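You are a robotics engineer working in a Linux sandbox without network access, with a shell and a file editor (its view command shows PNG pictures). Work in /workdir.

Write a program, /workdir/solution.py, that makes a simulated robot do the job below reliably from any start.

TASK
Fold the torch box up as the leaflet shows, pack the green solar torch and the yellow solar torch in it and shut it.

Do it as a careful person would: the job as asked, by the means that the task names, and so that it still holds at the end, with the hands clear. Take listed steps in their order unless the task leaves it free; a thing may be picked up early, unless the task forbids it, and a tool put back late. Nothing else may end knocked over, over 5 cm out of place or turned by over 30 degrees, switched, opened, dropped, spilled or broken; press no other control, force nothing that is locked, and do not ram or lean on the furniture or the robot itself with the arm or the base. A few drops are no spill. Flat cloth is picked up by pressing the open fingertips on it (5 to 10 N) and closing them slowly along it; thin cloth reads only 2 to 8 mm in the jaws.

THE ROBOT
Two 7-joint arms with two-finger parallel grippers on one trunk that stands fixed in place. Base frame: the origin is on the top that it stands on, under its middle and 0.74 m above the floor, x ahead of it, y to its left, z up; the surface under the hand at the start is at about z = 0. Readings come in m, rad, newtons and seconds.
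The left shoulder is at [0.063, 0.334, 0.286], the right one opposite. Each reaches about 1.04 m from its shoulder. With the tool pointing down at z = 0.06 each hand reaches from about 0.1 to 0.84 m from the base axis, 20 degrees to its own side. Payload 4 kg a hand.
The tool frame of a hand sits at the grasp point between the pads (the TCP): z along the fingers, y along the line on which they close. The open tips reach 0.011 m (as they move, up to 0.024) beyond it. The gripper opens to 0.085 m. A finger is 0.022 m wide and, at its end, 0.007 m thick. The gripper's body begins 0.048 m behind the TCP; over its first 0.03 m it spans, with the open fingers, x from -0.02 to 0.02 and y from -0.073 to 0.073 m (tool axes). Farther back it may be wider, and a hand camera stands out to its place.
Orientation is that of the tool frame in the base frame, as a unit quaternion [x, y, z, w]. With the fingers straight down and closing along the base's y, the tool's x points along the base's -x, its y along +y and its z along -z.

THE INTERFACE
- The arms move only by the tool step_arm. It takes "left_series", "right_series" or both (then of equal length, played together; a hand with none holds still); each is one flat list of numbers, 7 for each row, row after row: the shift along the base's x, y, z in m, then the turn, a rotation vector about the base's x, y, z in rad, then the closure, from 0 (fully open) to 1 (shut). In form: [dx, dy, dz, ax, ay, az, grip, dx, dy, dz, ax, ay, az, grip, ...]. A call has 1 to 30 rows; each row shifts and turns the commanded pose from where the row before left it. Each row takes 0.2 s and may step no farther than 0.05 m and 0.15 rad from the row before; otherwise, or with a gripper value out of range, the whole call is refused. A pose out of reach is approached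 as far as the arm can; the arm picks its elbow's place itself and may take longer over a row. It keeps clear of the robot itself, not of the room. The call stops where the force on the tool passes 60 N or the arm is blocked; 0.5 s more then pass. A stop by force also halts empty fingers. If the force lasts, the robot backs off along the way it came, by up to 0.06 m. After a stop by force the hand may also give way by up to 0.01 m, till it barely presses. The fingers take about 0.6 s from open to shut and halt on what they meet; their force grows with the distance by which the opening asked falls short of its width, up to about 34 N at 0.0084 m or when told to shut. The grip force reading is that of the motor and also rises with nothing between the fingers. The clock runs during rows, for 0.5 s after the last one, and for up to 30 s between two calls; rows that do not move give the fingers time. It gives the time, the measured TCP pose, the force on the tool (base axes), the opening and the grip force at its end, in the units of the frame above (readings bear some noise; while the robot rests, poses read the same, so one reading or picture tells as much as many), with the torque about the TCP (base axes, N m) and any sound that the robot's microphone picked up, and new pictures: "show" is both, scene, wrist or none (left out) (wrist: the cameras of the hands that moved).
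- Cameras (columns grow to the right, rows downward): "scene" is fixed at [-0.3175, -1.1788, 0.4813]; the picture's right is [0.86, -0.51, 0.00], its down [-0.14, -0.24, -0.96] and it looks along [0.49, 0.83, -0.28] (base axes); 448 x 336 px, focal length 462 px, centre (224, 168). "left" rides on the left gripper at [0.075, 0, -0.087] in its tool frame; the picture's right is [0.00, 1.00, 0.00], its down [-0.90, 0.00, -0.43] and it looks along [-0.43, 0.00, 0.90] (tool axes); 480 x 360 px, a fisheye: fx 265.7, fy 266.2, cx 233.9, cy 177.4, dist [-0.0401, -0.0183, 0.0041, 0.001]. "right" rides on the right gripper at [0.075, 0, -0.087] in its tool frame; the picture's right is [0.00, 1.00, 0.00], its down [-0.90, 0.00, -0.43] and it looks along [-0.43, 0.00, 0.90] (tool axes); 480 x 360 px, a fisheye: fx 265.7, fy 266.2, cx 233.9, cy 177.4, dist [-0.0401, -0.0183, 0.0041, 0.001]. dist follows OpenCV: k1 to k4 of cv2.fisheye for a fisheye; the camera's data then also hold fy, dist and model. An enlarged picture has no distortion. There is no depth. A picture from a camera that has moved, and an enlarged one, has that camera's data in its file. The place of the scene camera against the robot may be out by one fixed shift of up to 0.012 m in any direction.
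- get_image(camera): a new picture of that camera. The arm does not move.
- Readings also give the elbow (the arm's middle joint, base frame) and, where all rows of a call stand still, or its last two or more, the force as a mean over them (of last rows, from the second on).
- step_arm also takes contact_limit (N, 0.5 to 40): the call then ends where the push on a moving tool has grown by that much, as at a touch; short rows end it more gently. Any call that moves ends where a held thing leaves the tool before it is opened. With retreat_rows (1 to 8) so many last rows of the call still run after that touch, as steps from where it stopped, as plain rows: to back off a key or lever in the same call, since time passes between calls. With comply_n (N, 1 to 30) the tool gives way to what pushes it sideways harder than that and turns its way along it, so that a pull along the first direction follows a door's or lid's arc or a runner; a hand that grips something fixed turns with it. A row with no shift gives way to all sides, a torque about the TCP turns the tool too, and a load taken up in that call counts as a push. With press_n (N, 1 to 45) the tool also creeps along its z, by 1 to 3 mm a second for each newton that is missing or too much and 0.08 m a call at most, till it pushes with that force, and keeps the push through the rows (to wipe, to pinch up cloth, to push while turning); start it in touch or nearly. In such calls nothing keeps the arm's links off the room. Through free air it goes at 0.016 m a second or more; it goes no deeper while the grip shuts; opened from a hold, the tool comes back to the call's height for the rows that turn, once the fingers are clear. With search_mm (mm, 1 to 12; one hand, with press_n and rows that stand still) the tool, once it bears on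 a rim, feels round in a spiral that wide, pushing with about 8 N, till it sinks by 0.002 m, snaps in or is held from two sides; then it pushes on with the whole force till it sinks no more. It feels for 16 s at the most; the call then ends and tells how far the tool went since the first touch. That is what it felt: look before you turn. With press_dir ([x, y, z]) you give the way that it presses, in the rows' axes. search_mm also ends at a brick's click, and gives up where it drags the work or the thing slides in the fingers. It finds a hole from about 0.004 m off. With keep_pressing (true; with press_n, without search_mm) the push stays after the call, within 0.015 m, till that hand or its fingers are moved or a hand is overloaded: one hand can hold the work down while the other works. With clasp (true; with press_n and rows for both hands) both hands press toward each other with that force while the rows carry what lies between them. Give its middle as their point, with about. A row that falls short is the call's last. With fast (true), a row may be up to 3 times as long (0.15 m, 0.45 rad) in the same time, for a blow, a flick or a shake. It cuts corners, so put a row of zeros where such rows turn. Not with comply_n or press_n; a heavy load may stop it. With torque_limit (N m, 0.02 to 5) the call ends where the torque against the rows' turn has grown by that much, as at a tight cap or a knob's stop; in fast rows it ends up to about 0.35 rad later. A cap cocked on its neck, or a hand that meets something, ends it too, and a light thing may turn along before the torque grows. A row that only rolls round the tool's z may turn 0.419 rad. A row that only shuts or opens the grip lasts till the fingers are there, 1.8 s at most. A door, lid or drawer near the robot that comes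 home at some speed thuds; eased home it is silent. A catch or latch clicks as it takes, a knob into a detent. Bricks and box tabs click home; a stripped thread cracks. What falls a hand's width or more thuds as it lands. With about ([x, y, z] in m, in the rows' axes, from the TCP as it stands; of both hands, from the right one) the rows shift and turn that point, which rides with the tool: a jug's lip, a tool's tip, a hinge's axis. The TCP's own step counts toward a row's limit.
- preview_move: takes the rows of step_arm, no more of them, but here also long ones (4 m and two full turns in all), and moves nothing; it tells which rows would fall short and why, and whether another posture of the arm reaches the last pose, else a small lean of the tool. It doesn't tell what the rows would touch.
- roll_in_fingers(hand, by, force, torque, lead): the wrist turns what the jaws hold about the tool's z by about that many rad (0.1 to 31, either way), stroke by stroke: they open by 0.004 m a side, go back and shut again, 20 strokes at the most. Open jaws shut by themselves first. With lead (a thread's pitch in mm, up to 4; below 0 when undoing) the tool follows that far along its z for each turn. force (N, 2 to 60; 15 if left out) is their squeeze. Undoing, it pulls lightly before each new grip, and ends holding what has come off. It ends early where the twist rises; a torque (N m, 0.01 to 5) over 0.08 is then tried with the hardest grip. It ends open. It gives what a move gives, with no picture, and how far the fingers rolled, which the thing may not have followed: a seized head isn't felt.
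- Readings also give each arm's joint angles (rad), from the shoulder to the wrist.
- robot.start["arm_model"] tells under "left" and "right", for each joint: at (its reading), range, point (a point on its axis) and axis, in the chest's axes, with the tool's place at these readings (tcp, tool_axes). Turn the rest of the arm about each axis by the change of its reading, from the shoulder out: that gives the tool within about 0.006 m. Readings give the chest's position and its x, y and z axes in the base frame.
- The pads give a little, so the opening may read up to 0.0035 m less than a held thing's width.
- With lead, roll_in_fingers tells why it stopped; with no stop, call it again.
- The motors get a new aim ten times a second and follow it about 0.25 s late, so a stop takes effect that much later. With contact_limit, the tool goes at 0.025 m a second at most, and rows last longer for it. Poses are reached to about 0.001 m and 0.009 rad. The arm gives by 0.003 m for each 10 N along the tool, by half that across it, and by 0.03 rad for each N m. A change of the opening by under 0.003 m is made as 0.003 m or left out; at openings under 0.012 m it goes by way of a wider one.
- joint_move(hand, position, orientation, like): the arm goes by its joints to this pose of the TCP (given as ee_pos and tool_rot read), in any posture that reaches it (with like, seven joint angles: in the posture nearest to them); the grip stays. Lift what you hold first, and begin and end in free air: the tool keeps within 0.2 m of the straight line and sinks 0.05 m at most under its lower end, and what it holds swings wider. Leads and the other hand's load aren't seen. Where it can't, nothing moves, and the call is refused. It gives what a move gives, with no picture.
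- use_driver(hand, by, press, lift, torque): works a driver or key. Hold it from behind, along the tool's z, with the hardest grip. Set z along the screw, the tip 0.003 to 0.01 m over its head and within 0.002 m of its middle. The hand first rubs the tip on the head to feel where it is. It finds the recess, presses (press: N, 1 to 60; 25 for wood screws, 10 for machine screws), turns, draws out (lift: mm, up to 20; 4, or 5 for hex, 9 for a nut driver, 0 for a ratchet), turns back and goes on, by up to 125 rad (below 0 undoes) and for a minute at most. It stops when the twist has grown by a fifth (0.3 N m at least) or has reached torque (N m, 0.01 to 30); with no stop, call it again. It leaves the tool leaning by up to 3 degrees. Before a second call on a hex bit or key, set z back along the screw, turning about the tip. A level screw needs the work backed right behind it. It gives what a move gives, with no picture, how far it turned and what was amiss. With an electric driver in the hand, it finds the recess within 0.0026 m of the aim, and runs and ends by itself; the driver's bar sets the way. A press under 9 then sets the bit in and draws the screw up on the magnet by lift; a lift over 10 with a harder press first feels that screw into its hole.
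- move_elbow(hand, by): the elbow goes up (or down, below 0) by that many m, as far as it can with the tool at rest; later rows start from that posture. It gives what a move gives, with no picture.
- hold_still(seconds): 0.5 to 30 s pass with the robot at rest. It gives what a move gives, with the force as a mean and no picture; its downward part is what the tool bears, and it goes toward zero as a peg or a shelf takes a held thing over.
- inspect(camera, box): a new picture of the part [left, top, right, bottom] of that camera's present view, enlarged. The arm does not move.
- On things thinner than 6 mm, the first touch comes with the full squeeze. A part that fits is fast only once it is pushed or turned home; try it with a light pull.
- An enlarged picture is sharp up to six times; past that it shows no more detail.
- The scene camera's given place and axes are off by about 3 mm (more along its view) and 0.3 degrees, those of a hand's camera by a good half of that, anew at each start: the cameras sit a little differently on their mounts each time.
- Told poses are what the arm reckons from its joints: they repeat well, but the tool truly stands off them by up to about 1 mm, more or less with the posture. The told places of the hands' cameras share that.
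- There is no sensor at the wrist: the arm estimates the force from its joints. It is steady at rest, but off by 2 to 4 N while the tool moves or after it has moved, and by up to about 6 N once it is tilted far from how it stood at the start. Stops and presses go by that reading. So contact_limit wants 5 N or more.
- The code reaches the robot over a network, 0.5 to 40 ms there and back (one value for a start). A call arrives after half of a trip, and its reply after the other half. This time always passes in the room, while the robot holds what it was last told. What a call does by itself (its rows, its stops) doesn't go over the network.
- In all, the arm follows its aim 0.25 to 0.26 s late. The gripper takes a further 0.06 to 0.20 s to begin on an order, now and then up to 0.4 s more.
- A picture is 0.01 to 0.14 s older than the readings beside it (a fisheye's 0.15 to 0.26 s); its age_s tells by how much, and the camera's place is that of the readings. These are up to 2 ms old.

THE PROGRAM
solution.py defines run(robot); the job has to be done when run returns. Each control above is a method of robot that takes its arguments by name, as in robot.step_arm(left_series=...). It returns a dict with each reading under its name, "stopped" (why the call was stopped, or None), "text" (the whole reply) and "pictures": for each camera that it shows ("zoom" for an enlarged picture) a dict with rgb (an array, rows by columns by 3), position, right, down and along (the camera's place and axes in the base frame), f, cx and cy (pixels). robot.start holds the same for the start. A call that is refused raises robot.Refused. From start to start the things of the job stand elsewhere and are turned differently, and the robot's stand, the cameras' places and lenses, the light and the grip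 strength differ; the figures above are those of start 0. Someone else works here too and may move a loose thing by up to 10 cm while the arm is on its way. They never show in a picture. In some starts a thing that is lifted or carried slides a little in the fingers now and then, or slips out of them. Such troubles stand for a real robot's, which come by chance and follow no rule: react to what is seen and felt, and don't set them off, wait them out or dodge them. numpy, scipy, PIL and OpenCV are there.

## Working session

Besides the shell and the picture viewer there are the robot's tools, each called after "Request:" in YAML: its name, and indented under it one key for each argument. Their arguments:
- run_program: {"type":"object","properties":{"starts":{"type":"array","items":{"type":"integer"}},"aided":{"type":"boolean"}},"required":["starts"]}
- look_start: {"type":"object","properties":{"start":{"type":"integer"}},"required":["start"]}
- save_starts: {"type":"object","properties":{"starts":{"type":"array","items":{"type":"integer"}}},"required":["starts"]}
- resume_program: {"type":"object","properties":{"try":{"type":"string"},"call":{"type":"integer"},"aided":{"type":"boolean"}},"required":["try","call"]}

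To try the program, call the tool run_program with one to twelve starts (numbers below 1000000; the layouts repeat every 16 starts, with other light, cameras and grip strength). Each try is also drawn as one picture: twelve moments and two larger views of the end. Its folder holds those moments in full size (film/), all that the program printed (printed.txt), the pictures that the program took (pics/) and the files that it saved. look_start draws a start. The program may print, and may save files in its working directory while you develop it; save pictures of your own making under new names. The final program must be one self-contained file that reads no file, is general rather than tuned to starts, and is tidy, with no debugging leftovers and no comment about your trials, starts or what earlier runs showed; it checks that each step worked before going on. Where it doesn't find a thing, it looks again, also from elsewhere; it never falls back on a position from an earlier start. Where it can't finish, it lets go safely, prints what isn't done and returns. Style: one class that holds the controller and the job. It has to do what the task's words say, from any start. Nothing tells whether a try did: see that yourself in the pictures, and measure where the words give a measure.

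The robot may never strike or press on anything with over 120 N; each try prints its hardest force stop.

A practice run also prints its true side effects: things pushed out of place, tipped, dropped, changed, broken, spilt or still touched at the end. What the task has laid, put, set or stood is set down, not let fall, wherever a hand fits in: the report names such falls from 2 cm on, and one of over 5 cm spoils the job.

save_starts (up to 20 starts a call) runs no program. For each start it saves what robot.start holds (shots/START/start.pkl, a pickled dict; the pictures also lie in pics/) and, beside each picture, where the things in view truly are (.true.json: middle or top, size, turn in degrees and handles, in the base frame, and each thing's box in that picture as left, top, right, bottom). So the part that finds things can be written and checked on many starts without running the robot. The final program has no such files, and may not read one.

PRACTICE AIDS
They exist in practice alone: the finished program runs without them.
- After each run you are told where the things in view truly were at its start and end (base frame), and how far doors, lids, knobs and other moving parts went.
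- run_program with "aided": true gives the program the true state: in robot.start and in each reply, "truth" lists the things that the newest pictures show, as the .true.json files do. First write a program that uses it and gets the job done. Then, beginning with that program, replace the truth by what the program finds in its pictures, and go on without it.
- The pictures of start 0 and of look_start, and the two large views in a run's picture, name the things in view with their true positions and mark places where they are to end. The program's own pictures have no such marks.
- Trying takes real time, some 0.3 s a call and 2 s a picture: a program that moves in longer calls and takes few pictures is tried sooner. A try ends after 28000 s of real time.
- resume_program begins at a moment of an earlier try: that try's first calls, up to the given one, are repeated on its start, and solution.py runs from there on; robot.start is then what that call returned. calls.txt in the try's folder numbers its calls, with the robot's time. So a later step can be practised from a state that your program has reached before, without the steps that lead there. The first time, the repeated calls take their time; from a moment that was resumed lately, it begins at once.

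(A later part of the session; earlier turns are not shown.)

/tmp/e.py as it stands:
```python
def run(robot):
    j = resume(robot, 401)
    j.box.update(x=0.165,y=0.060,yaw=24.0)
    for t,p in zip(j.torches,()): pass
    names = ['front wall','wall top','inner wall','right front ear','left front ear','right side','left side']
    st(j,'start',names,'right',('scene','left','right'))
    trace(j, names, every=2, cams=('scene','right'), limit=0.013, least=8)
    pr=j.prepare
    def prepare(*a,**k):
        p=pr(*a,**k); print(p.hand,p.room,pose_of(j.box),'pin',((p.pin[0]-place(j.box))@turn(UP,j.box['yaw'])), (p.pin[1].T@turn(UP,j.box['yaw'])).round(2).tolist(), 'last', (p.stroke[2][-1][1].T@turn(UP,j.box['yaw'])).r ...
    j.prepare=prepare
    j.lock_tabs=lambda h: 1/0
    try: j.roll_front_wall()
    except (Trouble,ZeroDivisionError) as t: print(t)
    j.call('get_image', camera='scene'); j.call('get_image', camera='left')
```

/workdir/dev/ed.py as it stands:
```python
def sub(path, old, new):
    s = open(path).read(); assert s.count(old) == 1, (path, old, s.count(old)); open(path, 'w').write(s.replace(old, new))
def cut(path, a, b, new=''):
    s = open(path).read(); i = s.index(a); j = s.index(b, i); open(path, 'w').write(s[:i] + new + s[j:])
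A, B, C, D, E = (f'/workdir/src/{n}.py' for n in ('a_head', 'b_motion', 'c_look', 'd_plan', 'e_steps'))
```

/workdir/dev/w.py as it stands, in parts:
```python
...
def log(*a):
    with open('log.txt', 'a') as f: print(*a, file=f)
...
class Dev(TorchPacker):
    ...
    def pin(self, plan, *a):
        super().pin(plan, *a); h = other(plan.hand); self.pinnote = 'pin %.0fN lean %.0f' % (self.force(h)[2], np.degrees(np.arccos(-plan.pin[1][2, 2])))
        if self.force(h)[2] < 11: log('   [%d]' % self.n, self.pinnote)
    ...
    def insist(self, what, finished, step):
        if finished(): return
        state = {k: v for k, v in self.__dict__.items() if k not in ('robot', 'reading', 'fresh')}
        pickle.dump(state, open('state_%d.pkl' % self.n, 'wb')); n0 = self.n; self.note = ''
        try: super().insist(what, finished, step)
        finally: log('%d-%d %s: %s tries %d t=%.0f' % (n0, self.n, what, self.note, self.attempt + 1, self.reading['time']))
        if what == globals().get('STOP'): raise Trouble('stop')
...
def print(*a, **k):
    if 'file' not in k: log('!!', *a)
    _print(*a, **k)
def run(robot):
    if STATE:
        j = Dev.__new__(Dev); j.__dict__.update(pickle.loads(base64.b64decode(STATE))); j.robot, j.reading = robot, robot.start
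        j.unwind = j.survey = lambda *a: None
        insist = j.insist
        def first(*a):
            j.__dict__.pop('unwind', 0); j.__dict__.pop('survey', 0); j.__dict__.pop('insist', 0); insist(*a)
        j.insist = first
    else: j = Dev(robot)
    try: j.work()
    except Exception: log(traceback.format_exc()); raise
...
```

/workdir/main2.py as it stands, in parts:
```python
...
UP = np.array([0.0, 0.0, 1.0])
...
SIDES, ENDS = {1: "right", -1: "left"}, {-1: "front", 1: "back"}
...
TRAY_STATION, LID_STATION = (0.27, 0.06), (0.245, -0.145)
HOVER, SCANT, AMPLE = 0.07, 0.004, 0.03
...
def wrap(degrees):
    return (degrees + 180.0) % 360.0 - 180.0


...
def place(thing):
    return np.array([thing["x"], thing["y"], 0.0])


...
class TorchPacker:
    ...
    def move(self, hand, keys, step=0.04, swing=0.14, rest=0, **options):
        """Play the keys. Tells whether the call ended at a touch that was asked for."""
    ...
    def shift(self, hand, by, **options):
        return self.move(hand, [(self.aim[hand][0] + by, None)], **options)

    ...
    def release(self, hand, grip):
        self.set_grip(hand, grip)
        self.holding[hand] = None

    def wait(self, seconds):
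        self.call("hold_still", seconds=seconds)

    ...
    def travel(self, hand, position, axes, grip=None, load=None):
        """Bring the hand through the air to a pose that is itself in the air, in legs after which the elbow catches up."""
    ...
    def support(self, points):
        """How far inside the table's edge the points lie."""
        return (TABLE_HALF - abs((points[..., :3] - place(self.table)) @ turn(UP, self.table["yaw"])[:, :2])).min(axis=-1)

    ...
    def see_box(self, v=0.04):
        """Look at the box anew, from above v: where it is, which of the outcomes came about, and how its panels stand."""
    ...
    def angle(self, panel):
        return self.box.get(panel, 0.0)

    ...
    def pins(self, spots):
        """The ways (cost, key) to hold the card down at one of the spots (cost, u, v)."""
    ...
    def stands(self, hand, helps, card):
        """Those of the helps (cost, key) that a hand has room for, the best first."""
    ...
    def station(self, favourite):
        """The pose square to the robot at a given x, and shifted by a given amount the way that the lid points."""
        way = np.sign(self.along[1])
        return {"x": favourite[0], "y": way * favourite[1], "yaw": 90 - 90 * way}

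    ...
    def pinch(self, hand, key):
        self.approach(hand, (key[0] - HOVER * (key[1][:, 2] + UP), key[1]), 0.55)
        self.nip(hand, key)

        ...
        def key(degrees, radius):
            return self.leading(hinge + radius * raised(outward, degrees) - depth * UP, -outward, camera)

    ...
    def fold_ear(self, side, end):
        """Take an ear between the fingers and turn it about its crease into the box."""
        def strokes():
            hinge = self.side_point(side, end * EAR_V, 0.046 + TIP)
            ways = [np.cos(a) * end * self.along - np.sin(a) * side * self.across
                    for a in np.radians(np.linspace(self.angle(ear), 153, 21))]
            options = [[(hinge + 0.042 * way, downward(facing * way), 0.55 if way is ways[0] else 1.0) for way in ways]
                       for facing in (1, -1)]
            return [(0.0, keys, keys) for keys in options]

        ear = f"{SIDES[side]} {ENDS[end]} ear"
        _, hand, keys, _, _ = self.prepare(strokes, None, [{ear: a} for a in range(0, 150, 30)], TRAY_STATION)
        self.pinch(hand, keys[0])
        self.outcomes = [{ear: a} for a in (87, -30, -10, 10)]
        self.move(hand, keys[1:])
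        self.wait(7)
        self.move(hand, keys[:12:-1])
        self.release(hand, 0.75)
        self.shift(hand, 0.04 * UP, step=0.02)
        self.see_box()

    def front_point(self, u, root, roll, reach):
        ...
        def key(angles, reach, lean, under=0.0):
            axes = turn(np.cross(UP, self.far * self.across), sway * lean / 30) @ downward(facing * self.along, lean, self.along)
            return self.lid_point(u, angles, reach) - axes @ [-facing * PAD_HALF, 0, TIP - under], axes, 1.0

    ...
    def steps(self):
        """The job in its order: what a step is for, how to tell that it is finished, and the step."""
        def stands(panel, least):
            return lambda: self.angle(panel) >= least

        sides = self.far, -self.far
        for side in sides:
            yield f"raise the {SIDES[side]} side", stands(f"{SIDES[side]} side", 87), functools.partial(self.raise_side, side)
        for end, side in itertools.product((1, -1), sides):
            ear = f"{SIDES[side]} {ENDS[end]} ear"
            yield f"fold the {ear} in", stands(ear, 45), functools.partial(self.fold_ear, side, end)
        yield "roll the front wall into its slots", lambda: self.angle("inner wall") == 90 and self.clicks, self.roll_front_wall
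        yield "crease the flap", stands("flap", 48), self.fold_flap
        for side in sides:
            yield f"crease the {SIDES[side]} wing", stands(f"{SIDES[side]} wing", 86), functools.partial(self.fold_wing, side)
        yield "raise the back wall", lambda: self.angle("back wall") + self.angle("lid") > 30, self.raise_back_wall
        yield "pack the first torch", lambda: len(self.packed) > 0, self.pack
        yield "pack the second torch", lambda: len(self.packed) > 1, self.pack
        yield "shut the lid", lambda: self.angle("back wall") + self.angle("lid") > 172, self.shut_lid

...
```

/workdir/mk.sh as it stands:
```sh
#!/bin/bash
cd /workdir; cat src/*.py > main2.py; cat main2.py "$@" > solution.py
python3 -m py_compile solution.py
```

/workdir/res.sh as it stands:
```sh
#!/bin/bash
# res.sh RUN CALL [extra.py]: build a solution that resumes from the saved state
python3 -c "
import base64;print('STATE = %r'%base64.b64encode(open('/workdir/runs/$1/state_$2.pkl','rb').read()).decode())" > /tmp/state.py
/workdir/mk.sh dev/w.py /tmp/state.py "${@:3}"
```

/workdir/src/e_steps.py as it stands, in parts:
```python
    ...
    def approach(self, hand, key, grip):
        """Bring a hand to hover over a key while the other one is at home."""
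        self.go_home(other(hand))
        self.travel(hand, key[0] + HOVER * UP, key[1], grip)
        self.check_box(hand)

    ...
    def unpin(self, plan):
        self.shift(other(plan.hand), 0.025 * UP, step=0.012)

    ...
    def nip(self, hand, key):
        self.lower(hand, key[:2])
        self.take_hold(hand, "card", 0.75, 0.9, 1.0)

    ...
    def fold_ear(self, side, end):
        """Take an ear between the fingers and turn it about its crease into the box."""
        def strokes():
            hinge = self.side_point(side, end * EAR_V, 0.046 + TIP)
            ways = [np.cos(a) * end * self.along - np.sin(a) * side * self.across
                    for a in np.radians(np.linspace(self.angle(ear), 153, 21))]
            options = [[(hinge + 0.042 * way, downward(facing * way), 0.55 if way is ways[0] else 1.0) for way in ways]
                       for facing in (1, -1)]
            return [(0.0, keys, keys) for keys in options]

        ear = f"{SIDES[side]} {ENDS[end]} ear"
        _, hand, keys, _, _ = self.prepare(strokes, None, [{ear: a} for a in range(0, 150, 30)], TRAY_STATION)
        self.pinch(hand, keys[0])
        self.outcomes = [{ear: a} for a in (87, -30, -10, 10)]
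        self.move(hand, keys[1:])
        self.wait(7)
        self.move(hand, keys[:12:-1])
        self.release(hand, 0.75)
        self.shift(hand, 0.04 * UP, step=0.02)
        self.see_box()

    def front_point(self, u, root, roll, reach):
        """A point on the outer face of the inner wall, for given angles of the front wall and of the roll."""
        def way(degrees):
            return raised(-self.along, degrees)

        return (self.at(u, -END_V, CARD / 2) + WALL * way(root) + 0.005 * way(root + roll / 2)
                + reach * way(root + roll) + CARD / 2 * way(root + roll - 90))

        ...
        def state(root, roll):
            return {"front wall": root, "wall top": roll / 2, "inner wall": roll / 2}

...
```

```bash
cd /workdir && cat runs/084_start168/log.txt | cut -c1-200 | head -80; python3 - <<'E'
import re,glob
out=[]
for f in sorted(glob.glob('runs/0[5-8]*/log.txt')):
    L=open(f).read().split('\n'); yaw=None; prev=None; last=''
    for l in L:
        m=re.search(r'see\d \((\S+?),(\S+?),(\S+?)\)',l)
        if m: prev,yaw=yaw,float(m[3]); last=l
        m=re.match(r'\d+-\d+ fold the (.*) in: (\S*)',l)
        if m and prev is not None:
            e=re.search(r'%s=87/(\d+)'%''.join(w[0] for w in m[1].split()),last)
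            out.append((round(abs((yaw-prev+180)%360-180),1),int(e[1]) if e else -1,m[1],f[5:-8]))
out.sort()
print(len(out)); print([(a,b) for a,b,_,_ in out]); print(out[-10:])
E
```

```text
#43 survey (-0.001,0.174,172.2) err(-0.6,-0.7,0.2) tilt 0 table [-0.132  0.098  0.   ] torches [array([   0.044,   -0.221, -169.5  ]), array([  0.042,   0.49 , 141.   ])] leaflet [-0.243  0.02  -0.251
  #58 grasp left w=44.9 [ 0.059 -0.218  0.033] local err [ 0.2 -1.7  3.6]
  #80 see1 (-0.000,0.175,172.1) err(-0.0,-0.3,0.1) tilt 0 ag 0.969 st 0.000 F5
  #80 push left [ -0.001   0.174 172.153] -> [  0.067   0.135 173.518]
   [82] twisted left [0.578, -0.384, -1.337] -> [0.698, -0.145, -1.436] [-0.107  0.174  0.185]
   [84] twisted left [0.452, -0.717, -1.66] -> [-0.091, -0.307, -2.56] [-0.189  0.2    0.12 ]
   [86] twisted left [-0.141, -0.382, -2.608] -> [-0.363, -0.351, -2.887] [-0.189  0.2    0.092]
   [93] twisted left [0.147, 0.288, -2.04] -> [0.024, 0.239, -2.096] [0.026 0.101 0.292]
   [94] twisted left [0.024, 0.239, -2.096] -> [-0.304, 0.168, -2.311] [0.026 0.101 0.292]
  #96 see1 (0.066,0.151,170.8) err(-0.6,-0.4,-0.2) tilt 0 ag 0.976 st 0.000 F10
  !! pushed [  0.066   0.151 170.785]
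   [99] twisted left [0.712, 0.621, -1.998] -> [0.223, 0.236, -2.007] [0.058 0.1   0.291]
   [101] twisted left [1.009, 0.379, -1.649] -> [1.084, 0.108, -1.302] [-0.002  0.101  0.29 ]
   [121] pry 0.3/-0.1 1.3 2.8 3.3
  #146 see1 (0.067,0.151,170.9) err(0.4,0.2,-0.1) tilt 0 ls=94/94 lfe=-30/-34 lbe=-35/-34 ag 0.985 st 0.000 F21
43-146 raise the left side: r29 tries 1 t=321
  #161 see1 (0.180,-0.029,84.0) err(-0.6,1.1,0.0) tilt 0 ag 0.983 st 0.000 F2
   [182] pry -0.7/0.0 0.2 1.8 3.2 3.4
  #193 see1 (0.182,-0.030,83.8) err(0.7,-0.1,-0.2) tilt 0 rs=92/93 rfe=-30/-32 rbe=-30/-32 ag 0.978 st 0.000 F18
146-193 raise the right side: l30 tries 1 t=420
  #214 see1 (0.178,0.001,95.8) err(-0.6,0.5,-0.2) tilt 0 rbe=-32/-32 ls=92/93 ag 0.964 st 0.000 F3
  #231 see1 (0.192,-0.009,87.7) err(-1.3,-1.3,-0.3) tilt 0 ls=89/89 lbe=87/79 ag 0.964 st 0.000 F3
193-231 fold the left back ear in: l19 tries 1 t=516
  #247 see1 (0.166,0.028,-0.0) err(0.6,0.4,-0.0) tilt 0 rs=89/91 ag 0.976 st 0.000 F4
  #262 see1 (0.178,0.019,5.9) err(0.5,0.7,-0.1) tilt 0 rbe=87/83 ag 0.981 st 0.000 F4
231-262 fold the right back ear in: l30 tries 1 t=604
  #278 see1 (0.180,0.061,47.6) err(-1.0,-0.4,-0.4) tilt 0 rs=87/88 ag 0.971 st 0.000 F3
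  #305 see1 (0.170,0.059,52.2) err(0.0,0.1,0.2) tilt 0 ls=91/91 lfe=87/84 ag 0.988 st 0.000 F4
262-305 fold the left front ear in: r25 tries 1 t=705
  #323 grasp left w=41.7 [0.058 0.474 0.029] local err [-6.3  0.7  0. ]
  #340 see1 (0.169,0.058,52.0) err(-1.1,-0.7,-0.0) tilt 0 rfe=-32/-32 ag 0.974 st 0.000 F5
  #360 see1 (0.167,0.061,0.3) err(0.6,1.0,0.3) tilt 0 ag 0.993 st 0.000 F3
  #377 see1 (0.196,0.084,-13.7) err(1.7,0.6,0.3) tilt 0 rs=91/91 rfe=87/74 ag 0.996 st 0.000 F2
305-377 fold the right front ear in: r30 tries 1 t=854
  #401 see1 (0.165,0.060,24.0) err(0.8,-0.0,0.0) tilt 0 ag 0.980 st 0.000 F5
   [420] pry 0.0/-0.3 1.4 2.9 -0.1
  #449 see1 (0.165,0.062,24.1) err(0.2,1.6,0.1) tilt 0 fw=42/51 wt=55/34 iw=55/70 rs=88/88 rfe=87/87 ls=89/88 lfe=87/88 ag 0.992 st 0.000 F40
   [474] stop: stopped in row 21 (right hand): the held thing left the tool; the commanded pose is now the measured one
   [492] twisted right [1.384, -0.483, 1.96] -> [1.777, -0.295, 2.597] [ 0.304 -0.621  0.22 ]
   [493] twisted right [1.777, -0.295, 2.597] -> [1.777, -0.295, 2.595] [ 0.304 -0.621  0.22 ]
   [494] untwist right [1.777, -0.295, 2.595] -> [-0.73, 0.262, 0.185] [ 0.304 -0.621  0.22 ]
  #497 see1 (0.166,0.060,24.1) err(0.6,0.3,0.1) tilt 0 fw=55/51 wt=30/None iw=30/74 ag 0.977 st 0.000 F39
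   [521] stop: stopped in row 3 (right hand): the held thing left the tool; the commanded pose is now the measured one
  #530 see1 (0.165,0.061,24.1) err(-0.3,1.5,0.1) tilt 0 fw=43/51 wt=55/None iw=55/74 rs=89/91 rfe=87/89 ls=91/91 ag 0.988 st 0.000 F25
   [554] stop: stopped in row 21 (right hand): the held thing left the tool; the commanded pose is now the measured one
  #573 see1 (0.164,0.062,24.2) err(0.3,1.1,0.2) tilt 0 ag 0.990 st 0.000 F41
   [591] stop: stopped in row 21 (left hand): the held thing left the tool; the commanded pose is now the measured one
  #620 see1 (0.165,0.062,23.9) err(0.1,0.2,-0.1) tilt 0 fw=54/51 wt=30/None iw=30/75 ag 0.975 st 0.000 F37
   [644] stop: stopped in row 4 (right hand): the held thing left the tool; the commanded pose is now the measured one
  #659 see1 (0.165,0.065,24.1) err(0.3,1.8,0.1) tilt 0 fw=42/49 wt=45/None iw=45/60 ag 0.992 st 0.000 F29
377-659 roll the front wall into its slots: r18 tries 6 t=1457
!! Not done: the robot could not roll the front wall into its slots, and the steps after that are left.
172
[(0.2, -1), (0.4, 88), (1.2, -1), (1.6, 87), (1.7, -1), (1.7, 88), (1.8, 87), (1.8, 87), (1.9, 86), (1.9, 87), (1.9, 88), (2.0, 86), (2.0, 87), (2.1, 86), (2.1, 87), (2.3, 86), (2.3, 86), (2.3, 86), (2.3, 86), (2.3, 87), (2.3, 87), (2.4, 86), (2.4, 87), (2.5, -1), (2.5, 86), (2.5, 87), (2.5, 87), (2.5, 87), (2.5, 88), (2.5, 88), (2.6, 85), (2.6, 85), (2.7, -1), (2.7, 89), (2.8, 86), (2.8, 86), (2.8, 86), (2.8, 88), (2.9, 85), (2.9, 85), (2.9, 86), (2.9, 86), (2.9, 86), (2.9, 86), (2.9, 88), (2.9, 89), (3.0, -1), (3.0, 86), (3.0, 87), (3.0, 89), (3.1, 85), (3.1, 86), (3.1, 86), (3.1, 87), (3.1, 88), (3.2, 86), (3.2, 86), (3.2, 86), (3.2, 87), (3.3, -1), (3.3, 85), (3.3, 85), (3.3, 85), (3.3, 86), (3.3, 86), (3.3, 86), (3.4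, 85), (3.4, 86), (3.4, 87), (3.5, 85), (3.6, -1), (3.6, 86), (3.6, 86), (3.6, 86), (3.7, -1), (3.7, 84), (3.7, 85), (3.7, 86), (3.7, 86), (3.7, 86), (3.7, 87), (3.7, 87), (3.8, 83), (3.8, 85), (3.9, -1), (3.9, 84), (3.9, 85), (3.9, 86), (3.9, 86), (3.9, 86), (4.0, 83), (4.0, 85), (4.0, 85), (4.0, 85), (4.0, 86), (4.1, 84), (4.1, 84), (4.1, 85), (4.2, 84), (4.2, 85), (4.2, 85), (4.3, 84), (4.3, 85), (4.3, 85), (4.3, 85), (4.3, 86), (4.3, 86), (4.4, -1), (4.4, 84), (4.4, 86), (4.4, 86), (4.5, 84), (4.5, 84), (4.5, 84), (4.5, 85), (4.5, 85), (4.6, 84), (4.6, 84), (4.6, 85), (4.6, 85), (4.7, 83), (4.7, 85), (4.8, -1), (4.8, 85), (4.9, 84), (5.0, 84), (5.0, 84), (5.1, 84), (5.1, 84), (5.1, 85), (5.2, 84), (5.3, -1), (5.4, 83), (5.4, 84), (5.4, 84), (5.5, -1), (5.5, 82), (5.5, 83), (5.5, 83), (5.6, 84), (5.7, 83), (5.7, 83), (5.8, 83), (5.8, 84), (5.9, 83), (5.9, 83), (6.0, 82), (6.1, 82), (6.1, 82), (6.2, -1), (6.3, 82), (6.3, 82), (6.3, 83), (6.3, 84), (6.4, 81), (6.4, 82), (6.4, 83), (6.6, 82), (6.8, -1), (6.8, 82), (7.0, 82), (7.1, 82), (7.2, 81), (7.3, 81), (7.3, 81), (7.9, 81), (7.9, 81), (8.1, 79), (8.3, 80), (10.3, 80), (12.0, 77), (14.0, 74)]
[(7.2, 81, 'right back ear', '084_start173'), (7.3, 81, 'right back ear', '054_start22'), (7.3, 81, 'right back ear', '072_start162'), (7.9, 81, 'right back ear', '061_start45'), (7.9, 81, 'right back ear', '084_start171'), (8.1, 79, 'left back ear', '084_start168'), (8.3, 80, 'right back ear', '062_start36'), (10.3, 80, 'right front ear', '070_start24'), (12.0, 77, 'left back ear', '068_start24'), (14.0, 74, 'right front ear', '084_start168')]
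```

```bash
cd /workdir && cp -r src dev/src_v5 && PYTHONPATH=dev python3 - <<'E'
from ed import *
sub(E,'''        """Take an ear between the fingers and turn it about its crease into the box."""''','''        """Take an ear between the fingers and turn it about its crease into the box.

        By as much as the box turns along, the ear stays short of square; a second fold then goes farther."""''')
sub(E,'np.linspace(self.angle(ear), 153, 21))]','np.linspace(self.angle(ear), 153 + extra, 21))]')
sub(E,'''        ear = f"{SIDES[side]} {ENDS[end]} ear"
        _, hand, keys, _, _''','''        ear = f"{SIDES[side]} {ENDS[end]} ear"
        extra = min(0.6 * (90 - self.angle(ear)), 10) if self.angle(ear) > 45 else 0
        _, hand, keys, _, _''')
sub(E,'''        self.move(hand, keys[:12:-1])
        self.release(hand, 0.75)
        self.shift(hand, 0.04 * UP, step=0.02)
        self.see_box()
''','''        self.move(hand, keys[:2 if extra else 12:-1])
        self.release(hand, 0.75)
        self.shift(hand, 0.04 * UP, step=0.02)
        yaw = self.box["yaw"]
        self.see_box()
        if self.angle(ear) > 45:
            self.box[ear] = np.clip(90 + extra - 1.15 * abs(wrap(self.box["yaw"] - yaw)), 60, 90)
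''')
sub(E,'stands(ear, 45)','stands(ear, 80)')
E
./res.sh 084_start168 305 && echo ok
```

```text
ok
```

Request:
resume_program:
  try: "084_start168"
  call: 305
  aided: true

```text
start 168: the program ran to its end; ended at 1400 s after 328 calls; force stops 0; side effects: twin box on the floor; picture: runs/086_start168/film.png
truly, at the start (base frame, m): torch box middle [0.0, 0.175, 0.001], turned 172.0 degrees; green solar torch middle [0.046, -0.219, 0.024], turned 100.0 degrees; torch box inside top [0.0, 0.174, 0.002], turned 172.0 degrees; yellow solar torch middle [0.043, 0.488, 0.024], turned 50.0 degrees; torch box left back ear middle [0.12, 0.048, 0.001], turned to 0.0 degrees (shut 90.0, open 0.0); torch box left side middle [0.135, 0.156, 0.001], turned to 0.0 degrees (shut 90.0, open 0.0); torch box left lid wing middle [0.092, -0.071, 0.001], turned to 0.0 degrees (shut 90.0, open 0.0)
truly, at the end (base frame, m): torch box middle [0.316, -0.137, -0.738], turned -146.0 degrees; green solar torch middle [0.161, 0.58, 0.024], turned 180.0 degrees; torch box inside top [0.317, -0.138, -0.737], turned -146.0 degrees; yellow solar torch middle [0.009, 0.599, 0.024], turned -90.0 degrees; solar lid middle [-0.033, -0.65, 0.005], turned 90.0 degrees
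truly, parts that move: torch box left back ear turns from 90 (shut) to 0 (open) degrees: 0 at the start, -63.9 to 144.5 on the way, 78.7 at the end; torch box left side turns from 90 (shut) to 0 (open) degrees: 0 at the start, 0 to 159.3 on the way, 90.8 at the end; torch box left lid wing turns from 90 (shut) to 0 (open) degrees: 0 at the start, 0 to 0.5 on the way, 0.5 at the end; torch box left front ear turns from 90 (shut) to 0 (open) degrees: -0 at the start, -64 to 148.6 on the way, 84.3 at the end; torch box inner wall turns from 90 (shut) to 0 (open) degrees: -0 at the start, -0 to 2.5 on the way, 1.1 at the end; torch box wall top turns from 90 (shut) to 0 (open) degrees: -0 at the start, -0 to 2.8 on the way, 1 at the end; torch box front wall turns from 90 (shut) to 0 (open) degrees: -0 at the start, -0.2 to 6.2 on the way, 1.3 at the end; torch box back wall turns from 90 (shut) to 0 (open) degrees: -0 at the start, -4.1 to 0.4 on the way, -2.7 at the end
While trying to fold the right front ear in: the box does not look as it should.
While trying to fold the right front ear in: the box does not look as it should.
While trying to fold the right front ear in: the box does not look as it should.
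While trying to fold the right front ear in: the box does not look as it should.
While trying to fold the right front ear in: the box does not look as it should.
While trying to fold the right front ear in: the box does not look as it should.
Not done: the robot could not fold the right front ear in, and the steps after that are left.
```

```bash
cd /workdir && cut -c1-220 runs/086_start168/log.txt | head -40; ls runs/086_start168 runs/086_start168/film
```

```text
  #323 grasp left w=42.0 [0.06  0.473 0.029] local err [-8.5  0.2  0. ]
  #339 see1 (0.169,0.059,52.0) err(-1.3,-0.4,-0.0) tilt 0 rfe=-32/-32 ag 0.974 st 0.000 F6
  #361 see1 (0.166,0.060,0.2) err(1.2,2.0,0.2) tilt 0 rs=86/86 ag 0.994 st 0.000 F4
   [384] twisted right [1.33, -0.433, 1.874] -> [1.815, -0.218, 2.616] [ 0.295 -0.584  0.216]
   [386] twisted right [1.752, -0.3, 2.557] -> [1.754, -0.298, 2.557] [ 0.304 -0.621  0.22 ]
   [387] twisted right [1.754, -0.298, 2.557] -> [1.754, -0.3, 2.557] [ 0.304 -0.621  0.22 ]
   [388] untwist right [1.754, -0.3, 2.557] -> [-0.737, 0.264, 0.173] [ 0.304 -0.621  0.22 ]
  #391 see1 (0.146,0.053,12.1) err(0.4,0.3,0.1) tilt 0 rs=91/92 rfe=-30/-32 rbe=-30/83 ag 0.975 st 0.000 F40
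305-391 raise the right side: l30 tries 1 t=880
  #404 see1 (0.165,0.031,-0.2) err(0.4,-0.1,-0.2) tilt 0 ag 0.977 st 0.000 F4
  #419 see1 (0.168,0.025,-1.6) err(1.4,0.2,0.4) tilt 0 rs=78/77 rbe=87/87 ag 0.985 st 0.000 F4
391-419 fold the right back ear in: l30 tries 1 t=948
   [440] heard: thud, thud
!! While trying to fold the right front ear in: the box does not look as it should.
!! While trying to fold the right front ear in: the box does not look as it should.
!! While trying to fold the right front ear in: the box does not look as it should.
!! While trying to fold the right front ear in: the box does not look as it should.
!! While trying to fold the right front ear in: the box does not look as it should.
!! While trying to fold the right front ear in: the box does not look as it should.
419-624 fold the right front ear in: r30 tries 6 t=1379
!! Not done: the robot could not fold the right front ear in, and the steps after that are left.
runs/086_start168:
calls.txt
film
film.png
log.txt
pics
printed.txt
solution.py
state_305.pkl
state_391.pkl
state_419.pkl

runs/086_start168/film:
00_0s.png
01_42s.png
02_80s.png
03_148s.png
04_214s.png
05_306s.png
06_488s.png
07_675s.png
08_886s.png
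09_1039s.png
10_1222s.png
11_1400s.png
```

View /workdir/runs/086_start168/film.png

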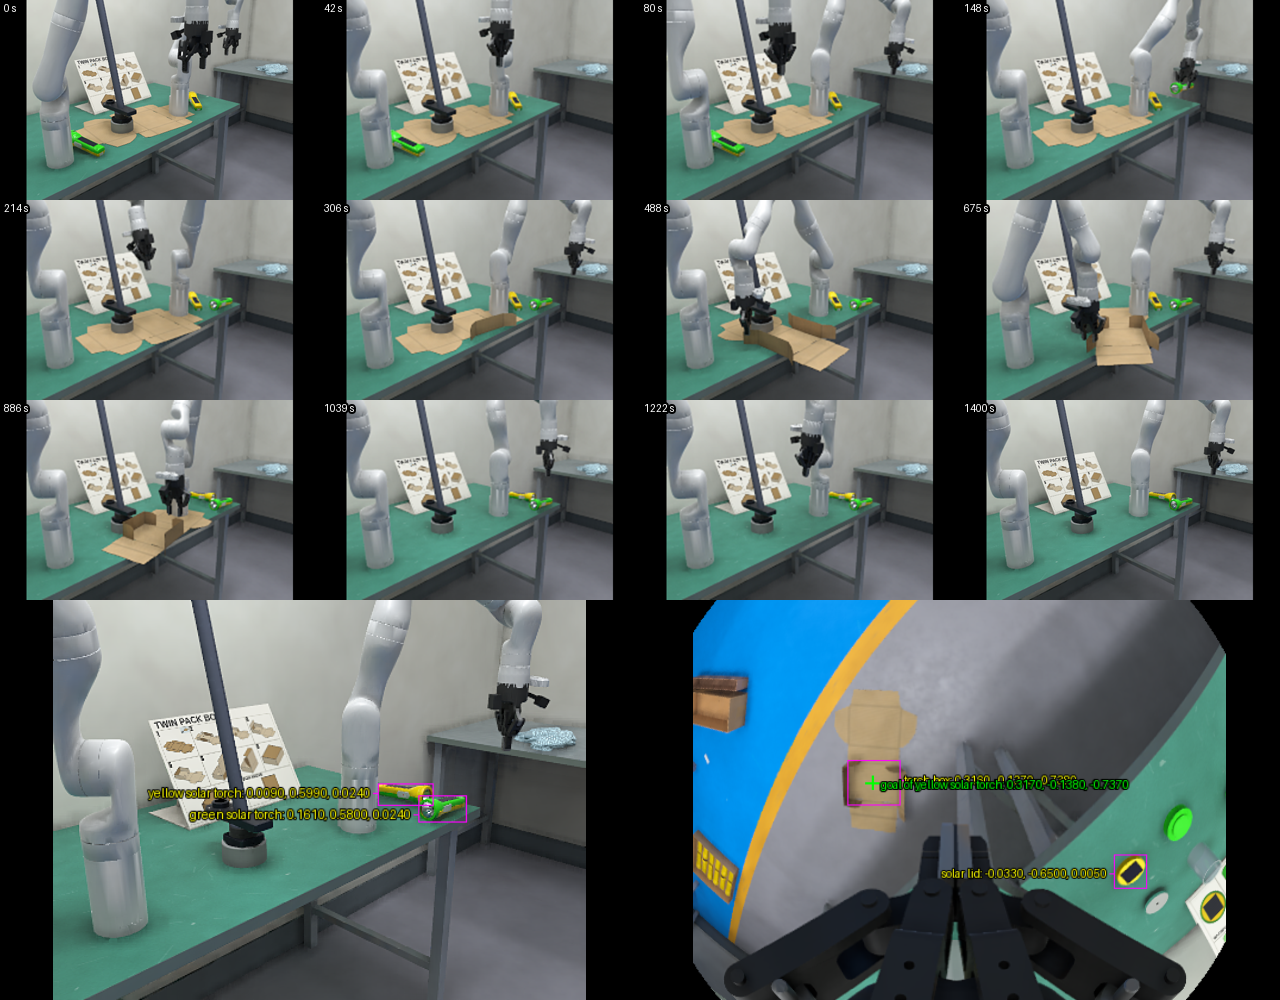

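```bash
cd /workdir && cp dev/src_v5/e_steps.py src/ && PYTHONPATH=dev python3 - <<'E'
from ed import *
sub(E,'''        """Take an ear between the fingers and turn it about its crease into the box."""''','''        """Take an ear between the fingers and turn it about its crease into the box.

        A loose box turns along, which leaves the ear short of square: near the table's edge and on a second go it is pinned."""''')
cut(E,'''        _, hand, keys, _, _ = self.prepare(strokes, None''','''    def front_point''','''        spots = [(0.0, u, v) for u in (0, -0.06, 0.06) for v in (-0.2, -0.12, 0.12, 0.2, 0.28)]
        pinned = self.angle(ear) > 45 or min(self.support(place(box)) for box in (self.box, self.station(TRAY_STATION))) < 0.07
        plan = self.prepare(strokes, (lambda: self.pins(spots)) if pinned else None, [{ear: a} for a in range(0, 150, 30)], TRAY_STATION)
        hand, keys, yaw = plan.hand, plan.stroke, self.box["yaw"]
        if pinned:
            self.pin(plan, 0.004)
            self.travel(hand, keys[0][0] + HOVER * UP, *keys[0][1:])
        else:
            self.approach(hand, keys[0], 0.55)
        self.nip(hand, keys[0])
        self.outcomes = [{ear: a} for a in (87, -30, -10, 10)]
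        self.move(hand, keys[1:])
        self.wait(7)
        self.move(hand, keys[:2 if self.angle(ear) > 45 else 12:-1])
        self.release(hand, 0.75)
        self.shift(hand, 0.04 * UP, step=0.02)
        if pinned:
            self.unpin(plan)
        self.see_box()
        if self.angle(ear) > 45:
            self.box[ear] = max(90 - 1.15 * abs(wrap(self.box["yaw"] - yaw)), 60)

''')
sub(E,'stands(ear, 45)','stands(ear, 80)')
sub('/workdir/dev/w.py','''        if finished(): return
''','''        if getattr(self, 'skip_to', None) and what != self.skip_to: return
        self.skip_to = None
        if finished(): return
''')
sub('/workdir/dev/w.py','''        state = {k: v for k, v in self.__dict__.items() if k not in ('robot', 'reading', 'fresh')}
''','''        state = {k: v for k, v in self.__dict__.items() if k not in ('robot', 'reading', 'fresh')}; state['skip_to'] = what
''')
sub('/workdir/dev/w.py','''        j.unwind = j.survey = lambda *a: None
''','''        j.unwind = j.survey = lambda *a: None
        if globals().get('FROM'): j.skip_to = FROM
''')
E
echo "FROM='fold the left back ear in'" > /tmp/e.py; ./res.sh 084_start168 193 /tmp/e.py && echo ok; grep -n "pinch(" src/*.py
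```

```text
ok
src/e_steps.py:25:    def pinch(self, hand, key):
src/e_steps.py:36:        self.pinch(hand, first)
```

Request:
resume_program:
  try: "084_start168"
  call: 193
  aided: true

```text
start 168: the program ran to its end; ended at 2039 s after 702 calls; force stops 0; side effects: none; picture: runs/087_start168/film.png
truly, at the start (base frame, m): torch box middle [0.0, 0.175, 0.001], turned 172.0 degrees; green solar torch middle [0.046, -0.219, 0.024], turned 100.0 degrees; torch box inside top [0.0, 0.174, 0.002], turned 172.0 degrees; yellow solar torch middle [0.043, 0.488, 0.024], turned 50.0 degrees; torch box left back ear middle [0.12, 0.048, 0.001], turned to 0.0 degrees (shut 90.0, open 0.0); torch box left side middle [0.135, 0.156, 0.001], turned to 0.0 degrees (shut 90.0, open 0.0); torch box left lid wing middle [0.092, -0.071, 0.001], turned to 0.0 degrees (shut 90.0, open 0.0)
truly, at the end (base frame, m): solar lid middle [-0.033, -0.65, 0.005], turned 90.0 degrees; torch box right back ear middle [0.24, -0.227, 0.034], turned to -35.1 degrees (shut 90.0, open 0.0)
truly, parts that move: torch box left back ear turns from 90 (shut) to 0 (open) degrees: 0 at the start, -63.9 to 152.4 on the way, 89.5 at the end; torch box left side turns from 90 (shut) to 0 (open) degrees: 0 at the start, 0 to 159.3 on the way, 90.2 at the end; torch box left lid wing turns from 90 (shut) to 0 (open) degrees: 0 at the start, 0 to 157.6 on the way, 90.4 at the end; torch box left front ear turns from 90 (shut) to 0 (open) degrees: -0 at the start, -64 to 153.7 on the way, 89.6 at the end; torch box inner wall turns from 90 (shut) to 0 (open) degrees: -0 at the start, -0.2 to 105.9 on the way, 92.7 at the end; torch box wall top turns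 from 90 (shut) to 0 (open) degrees: -0 at the start, -0 to 101.5 on the way, 86.6 at the end; torch box front wall turns from 90 (shut) to 0 (open) degrees: -0 at the start, -0.5 to 90.4 on the way, 89.6 at the end; torch box back wall turns from 90 (shut) to 0 (open) degrees: -0 at the start, -2 to 90.4 on the way, 88.2 at the end
While trying to raise the back wall: the left hand was short of its aim.
The box is folded, packed and shut.
```

```bash
cd /workdir && cut -c1-200 runs/087_start168/log.txt | grep -v twist | head -90
```

```text
  #214 see1 (0.178,0.000,95.9) err(-1.4,0.3,-0.1) tilt 0 rbe=-32/-32 ls=92/93 ag 0.963 st 0.000 F4
   [236] pin 11N lean 25
  #275 see1 (0.177,0.001,96.0) err(-1.0,0.2,-0.0) tilt 0 ls=88/88 lbe=87/87 ag 0.966 st 0.000 F11
193-275 fold the left back ear in: l19 tries 1 t=611
   [297] pin 11N lean 25
  #325 see1 (0.177,0.002,96.2) err(-1.0,0.1,0.2) tilt 0 rs=90/90 rfe=87/89 lbe=90/87 ag 0.966 st 0.000 F11
275-325 fold the right front ear in: l30 tries 1 t=723
   [344] pin 11N lean 25
  #383 see1 (0.178,-0.001,95.4) err(-1.6,0.5,0.4) tilt 1 bw=0/-2 rfe=90/89 ls=90/91 lfe=87/90 ag 0.966 st 0.000 F11
325-383 fold the left front ear in: l30 tries 1 t=860
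   [416] pry 2.0/-1.0 3.5 -0.9
   [427] heard: click, click
  #438 see1 (0.182,0.001,95.7) err(1.6,0.7,0.7) tilt 0 fw=88/90 wt=90/87 iw=90/93 bw=0/0 lfe=89/90 ag 0.983 st 0.000 F30
383-438 roll the front wall into its slots: l12 tries 1 t=974
  #464 see1 (0.170,0.116,83.9) err(0.2,-0.1,-0.1) tilt 0 ag 0.972 st 0.000 F4
   [501] pry 0.8/-1.7 2.3 3.6 3.5
  #518 see1 (0.171,0.119,84.2) err(-0.8,0.6,0.2) tilt 0 flap=54/56 ag 0.971 st 0.016 F15
438-518 crease the flap: l23 tries 1 t=1165
  #547 see1 (0.172,-0.145,-0.3) err(2.0,1.1,-0.3) tilt 0 ag 0.993 st 0.000 F5
   [570] pry 0.3/-0.4 0.6 1.4 2.9 3.2
  #584 see1 (0.171,-0.145,-0.2) err(1.4,-0.1,-0.2) tilt 0 rw=93/92 ag 0.983 st 0.000 F24
518-584 crease the right wing: l30 tries 1 t=1329
  #597 see1 (0.156,-0.144,-12.1) err(0.1,0.0,-0.1) tilt 0 rbe=-30/-32 ag 0.976 st 0.000 F4
   [621] pry 3.7/-2.8 3.8 4.1 5.6 4.8
  #637 see1 (0.158,-0.145,-11.8) err(1.8,-0.1,0.2) tilt 0 flap=52/55 rw=91/92 rbe=-32/-32 lw=93/93 ag 0.991 st 0.000 F19
584-637 crease the left wing: r19 tries 1 t=1444
  #663 see1 (0.108,-0.145,-72.2) err(-0.1,-0.1,-0.2) tilt 1 bw=0/-2 lid=0/-2 flap=55/None rw=95/None ag 0.966 st 0.034 F4
   [691] left hand out of reach, approached as far as the arm can: row 15 (row 15: the arm would meet the other arm; short by 0.006 m and 0.035 rad) [('left', array([ 0.293, -0.186,  0.162]), [1.494, 
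!! While trying to raise the back wall: the left hand was short of its aim.
  #715 see1 (0.110,-0.144,-71.4) err(1.7,0.4,-0.4) tilt 0 bw=0/3 rw=93/91 lw=91/None ag 0.990 st 0.030 F15
  #732 torches [array([  0.162,   0.583, -91.5  ]), array([  0.045,   0.488, 139.5  ])] []
  #770 see1 (0.110,-0.145,-71.3) err(1.8,0.4,0.7) tilt 0 bw=33/33 lid=4/4 flap=53/54 rw=91/91 lw=89/90 lbe=90/90 ag 0.990 st 0.004 F16
637-770 raise the back wall: l16 tries 2 t=1751
  #786 grasp left w=42.0 [0.162 0.594 0.029] local err [ 0.  -0.3  0. ]
  #800 see1 (0.106,-0.145,-71.6) err(-0.8,-0.4,0.4) tilt 0 bw=31/33 ag 0.965 st 0.005 F4
770-800 pack the first torch: l17 tries 1 t=1817
  #814 grasp left w=41.7 [0.06  0.475 0.029] local err [-7.4  0.2  0. ]
  #828 see1 (0.108,-0.145,-71.6) err(1.1,-0.1,0.4) tilt 0 ag 0.985 st 0.004 F5
  #839 grasp left w=42.0 [0.071 0.618 0.029] local err [-3.  -0.1  0. ]
  #857 see1 (0.106,-0.145,-71.6) err(-1.1,-0.5,0.4) tilt 0 fw=90/90 ag 0.948 st 0.006 F5
800-857 pack the second torch:  tries 2 t=1944
  #886 see1 (0.102,-0.146,-71.1) err(-1.1,-0.1,-0.1) tilt 0 bw=88/88 lid=92/92 flap=88/88 rbe=-36/None ag 0.966 st 0.000 F4
857-886 shut the lid: l14 tries 1 t=2018
!! The box is folded, packed and shut.
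   [893] left hand out of reach, approached as far as the arm can: row 3 (row 3: joint 1 at its end (1 is at the shoulder); short by 0.019 m and 0.017 rad) [('left', array([0.301, 0.601, 0.223]), [-3.
```

View /workdir/runs/087_start168/film.png

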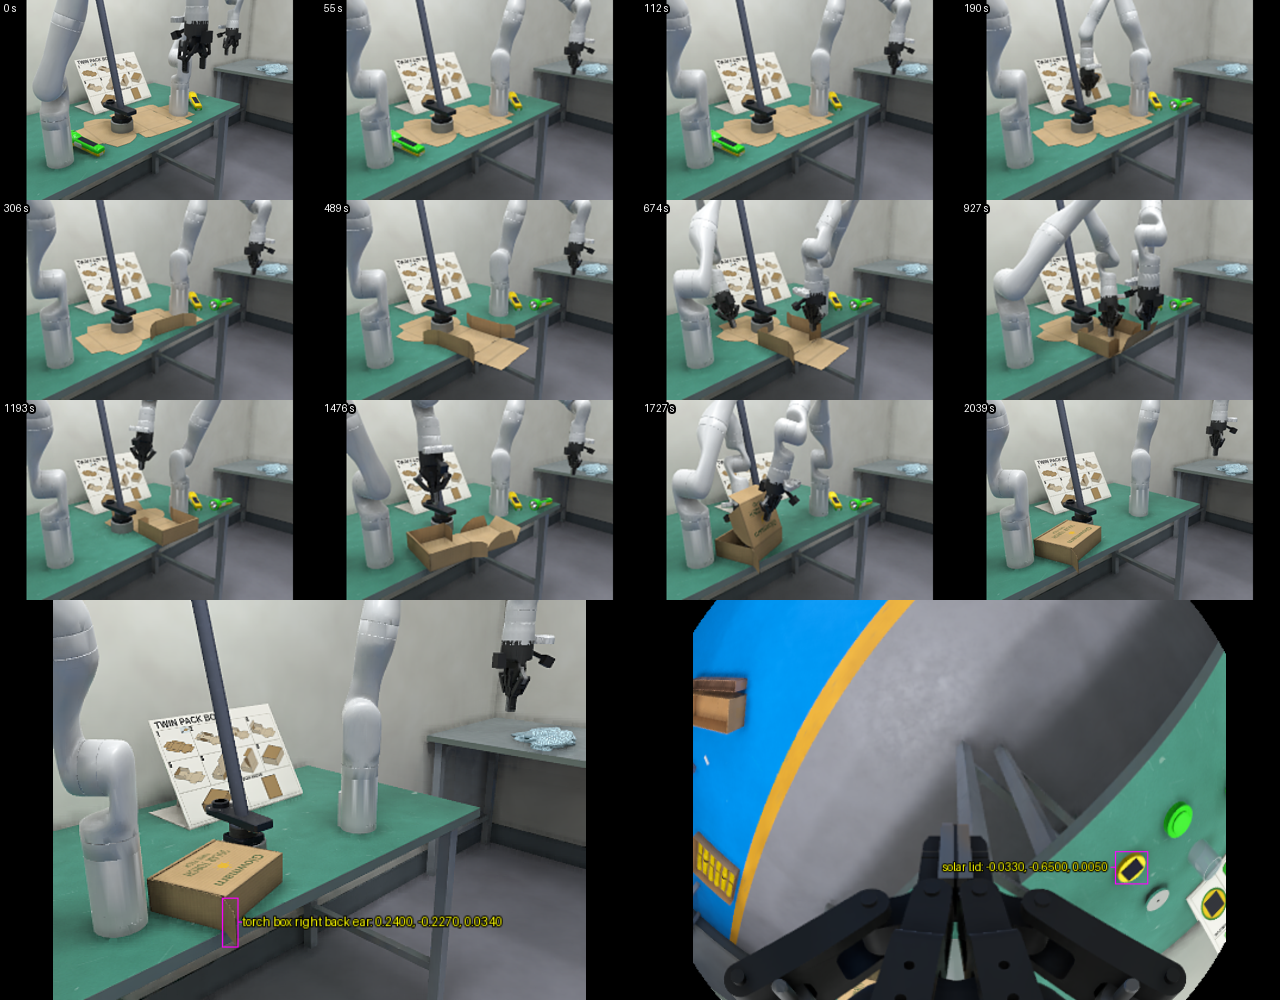

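```bash
cd /workdir && PYTHONPATH=dev python3 - <<'E'
from ed import *
sub(E,'''    def pinch(self, hand, key):
        self.approach(hand, (key[0] - HOVER * (key[1][:, 2] + UP), key[1]), 0.55)
        self.nip(hand, key)

''','')
sub(E,'''        self.pinch(hand, first)
''','''        self.approach(hand, (first[0] - HOVER * (first[1][:, 2] + UP), first[1]), 0.55)
        self.nip(hand, first)
''')
E
python3 - <<'E'
import re,glob,collections
S=collections.defaultdict(list)
for f in sorted(glob.glob('runs/0*/log.txt')):
    if int(f[5:8])<61: continue
    buf=[]
    for l in open(f).read().split('\n'):
        m=re.match(r'\d+-\d+ (.*): (\S*) ?tries (\d+)',l)
        if not m: buf.append(l); continue
        k=re.sub('left |right |front (?=ear)|back (?=ear)','',m[1]); S[k].append(int(m[3]))
        if 'roll' in k: print(f[5:-8],m[2],m[3],' | '.join(re.sub(r'\s+\[\d+\] ','',b) if 'pry' in b else ' '.join(re.findall(r'(?:fw|iw)=\S+|F\d+',b)) for b in buf if 'pry' in b or ('see' in b)))
        buf=[]
for k,v in S.items(): print(k,collections.Counter(v))
E
```

```text
061_start31 l12 1 pry 3.2/-1.7 3.6 4.0 4.9 -0.2 | fw=89/90 iw=90/92 F19
061_start32 r25 1 F3 | pry 1.9/-1.4 1.7 3.1 -0.5 | fw=90/90 iw=90/92 F18
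061_start41 l25 2 pry 0.5/-1.7 2.1 3.5 -0.2 | fw=89/90 iw=90/93 F27 | F26
061_start42 l24 2 pry 2.9/-1.8 4.4 -0.8 | fw=1/2 F20 | pry 0.6/-1.7 2.0 3.5 0.0 | fw=90/90 iw=90/93 F20
061_start44 l24 3 pry 1.1/-1.6 1.1 2.6 4.1 0.3 | fw=2/2 F25 | pry 1.5/-1.5 3.0 -0.6 | fw=90/90 iw=90/96 F22 | iw=90/93 F28
061_start45 l24 1 pry 1.0/-1.7 2.5 4.0 -0.6 | fw=90/90 iw=90/92 F18
062_start26 l25 1 pry 3.4/-1.8 3.3 4.2 0.2 | fw=90/90 iw=90/93 F20
062_start33 l25 2 pry -0.1/-1.9 1.4 2.9 -1.6 | fw=2/2 F21 | pry 3.5/-1.8 3.3 3.1 4.6 0.9 | fw=90/90 iw=90/93 F20
062_start36 l25 1 pry 1.6/-2.0 2.1 3.3 -0.8 | fw=90/90 iw=90/93 F25
062_start41 l24 1 pry 3.9/-1.7 3.6 3.8 5.0 0.6 | fw=89/90 iw=90/92 F20
065_start101 l25 1 pry 0.9/-1.3 1.0 2.5 4.0 -1.0 | fw=90/None iw=90/None F25
065_start114 l25 1 pry 3.4/-1.6 4.5 0.0 | fw=90/None iw=90/None F24
065_start131 r24 1 pry 2.3/-1.8 1.2 2.7 4.2 0.1 | fw=90/None iw=90/None F21
065_start142 r22 1 F3 | pry 3.1/-1.9 2.7 3.1 4.6 -0.9 | fw=90/None iw=90/None F22
068_start24 r18 6 F3 | F4 | F3 | F3 | F3 | F3
070_start24 r18 6 F3 | F3 | F3 | F3 | F3 | F3
071_start24 r18 1 F3 | pry 0.6/-0.7 0.8 2.2 3.7 -0.1 | fw=90/90 iw=90/92 F28
072_start160 r20 2 pry 1.8/-1.6 3.3 0.8 | F28 | pry 1.7/-1.4 3.2 0.2 | fw=90/90 iw=90/93 F27
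072_start161 l25 1 pry 1.8/-1.9 1.9 3.4 -0.4 | fw=90/90 iw=90/92 F27
072_start162 l16 2 pry 2.1/-2.0 3.6 0.4 | fw=1/2 F20 | pry 3.4/-1.8 2.6 4.0 -0.2 | fw=90/90 iw=90/92 F18
072_start163 r24 1 F2 | pry 3.4/-1.8 3.1 2.5 3.7 -0.1 | fw=90/90 iw=90/92 F17
072_start164 l24 1 pry 0.9/-1.6 2.2 3.8 -0.7 | fw=90/90 iw=90/92 F18
072_start167 l24 1 pry 2.0/-1.7 2.4 3.3 -0.1 | fw=89/90 iw=90/93 F26
072_start169 l25 1 F5 | pry 1.7/-1.7 2.6 4.1 -0.7 | fw=90/90 iw=90/92 F27
072_start170 l24 1 pry 3.6/-1.5 3.1 3.8 5.3 -0.1 | fw=89/90 iw=90/92 F21
084_start165 l17 1 pry 2.0/-1.9 2.2 3.7 0.2 | fw=89/90 iw=90/92 F19
084_start168 r18 6 F5 | pry 0.0/-0.3 1.4 2.9 -0.1 | fw=42/51 iw=55/70 F40 | fw=55/51 iw=30/74 F39 | fw=43/51 iw=55/74 F25 | F41 | fw=54/51 iw=30/75 F37 | fw=42/49 iw=45/60 F29
084_start171 l18 2 pry 0.7/-1.8 2.2 3.7 -0.2 | F21 | pry 2.8/-1.6 2.6 4.1 -0.1 | fw=90/90 iw=90/92 F16
084_start173 l20 1 pry 1.5/-1.6 2.2 3.7 -1.3 | fw=90/90 iw=90/92 F23
084_start174 r23 2 F2 | pry 2.2/-1.5 2.4 2.7 4.2 0.8 | F17 | pry 2.6/-1.2 2.8 4.3 0.5 | fw=90/90 iw=90/92 F25
087_start168 l12 1 pry 2.0/-1.0 3.5 -0.9 | fw=88/90 iw=90/93 F30
raise the side Counter({1: 53, 2: 5, 6: 1, 5: 1})
fold the ear in Counter({1: 120, 6: 1})
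roll the front wall into its slots Counter({1: 20, 2: 7, 6: 3, 3: 1})
crease the flap Counter({1: 28})
crease the wing Counter({1: 54, 2: 2})
raise the back wall Counter({1: 26, 2: 2})
pack the first torch Counter({1: 28})
pack the second torch Counter({1: 26, 6: 1, 2: 1})
shut the lid Counter({1: 26, 6: 1})
```

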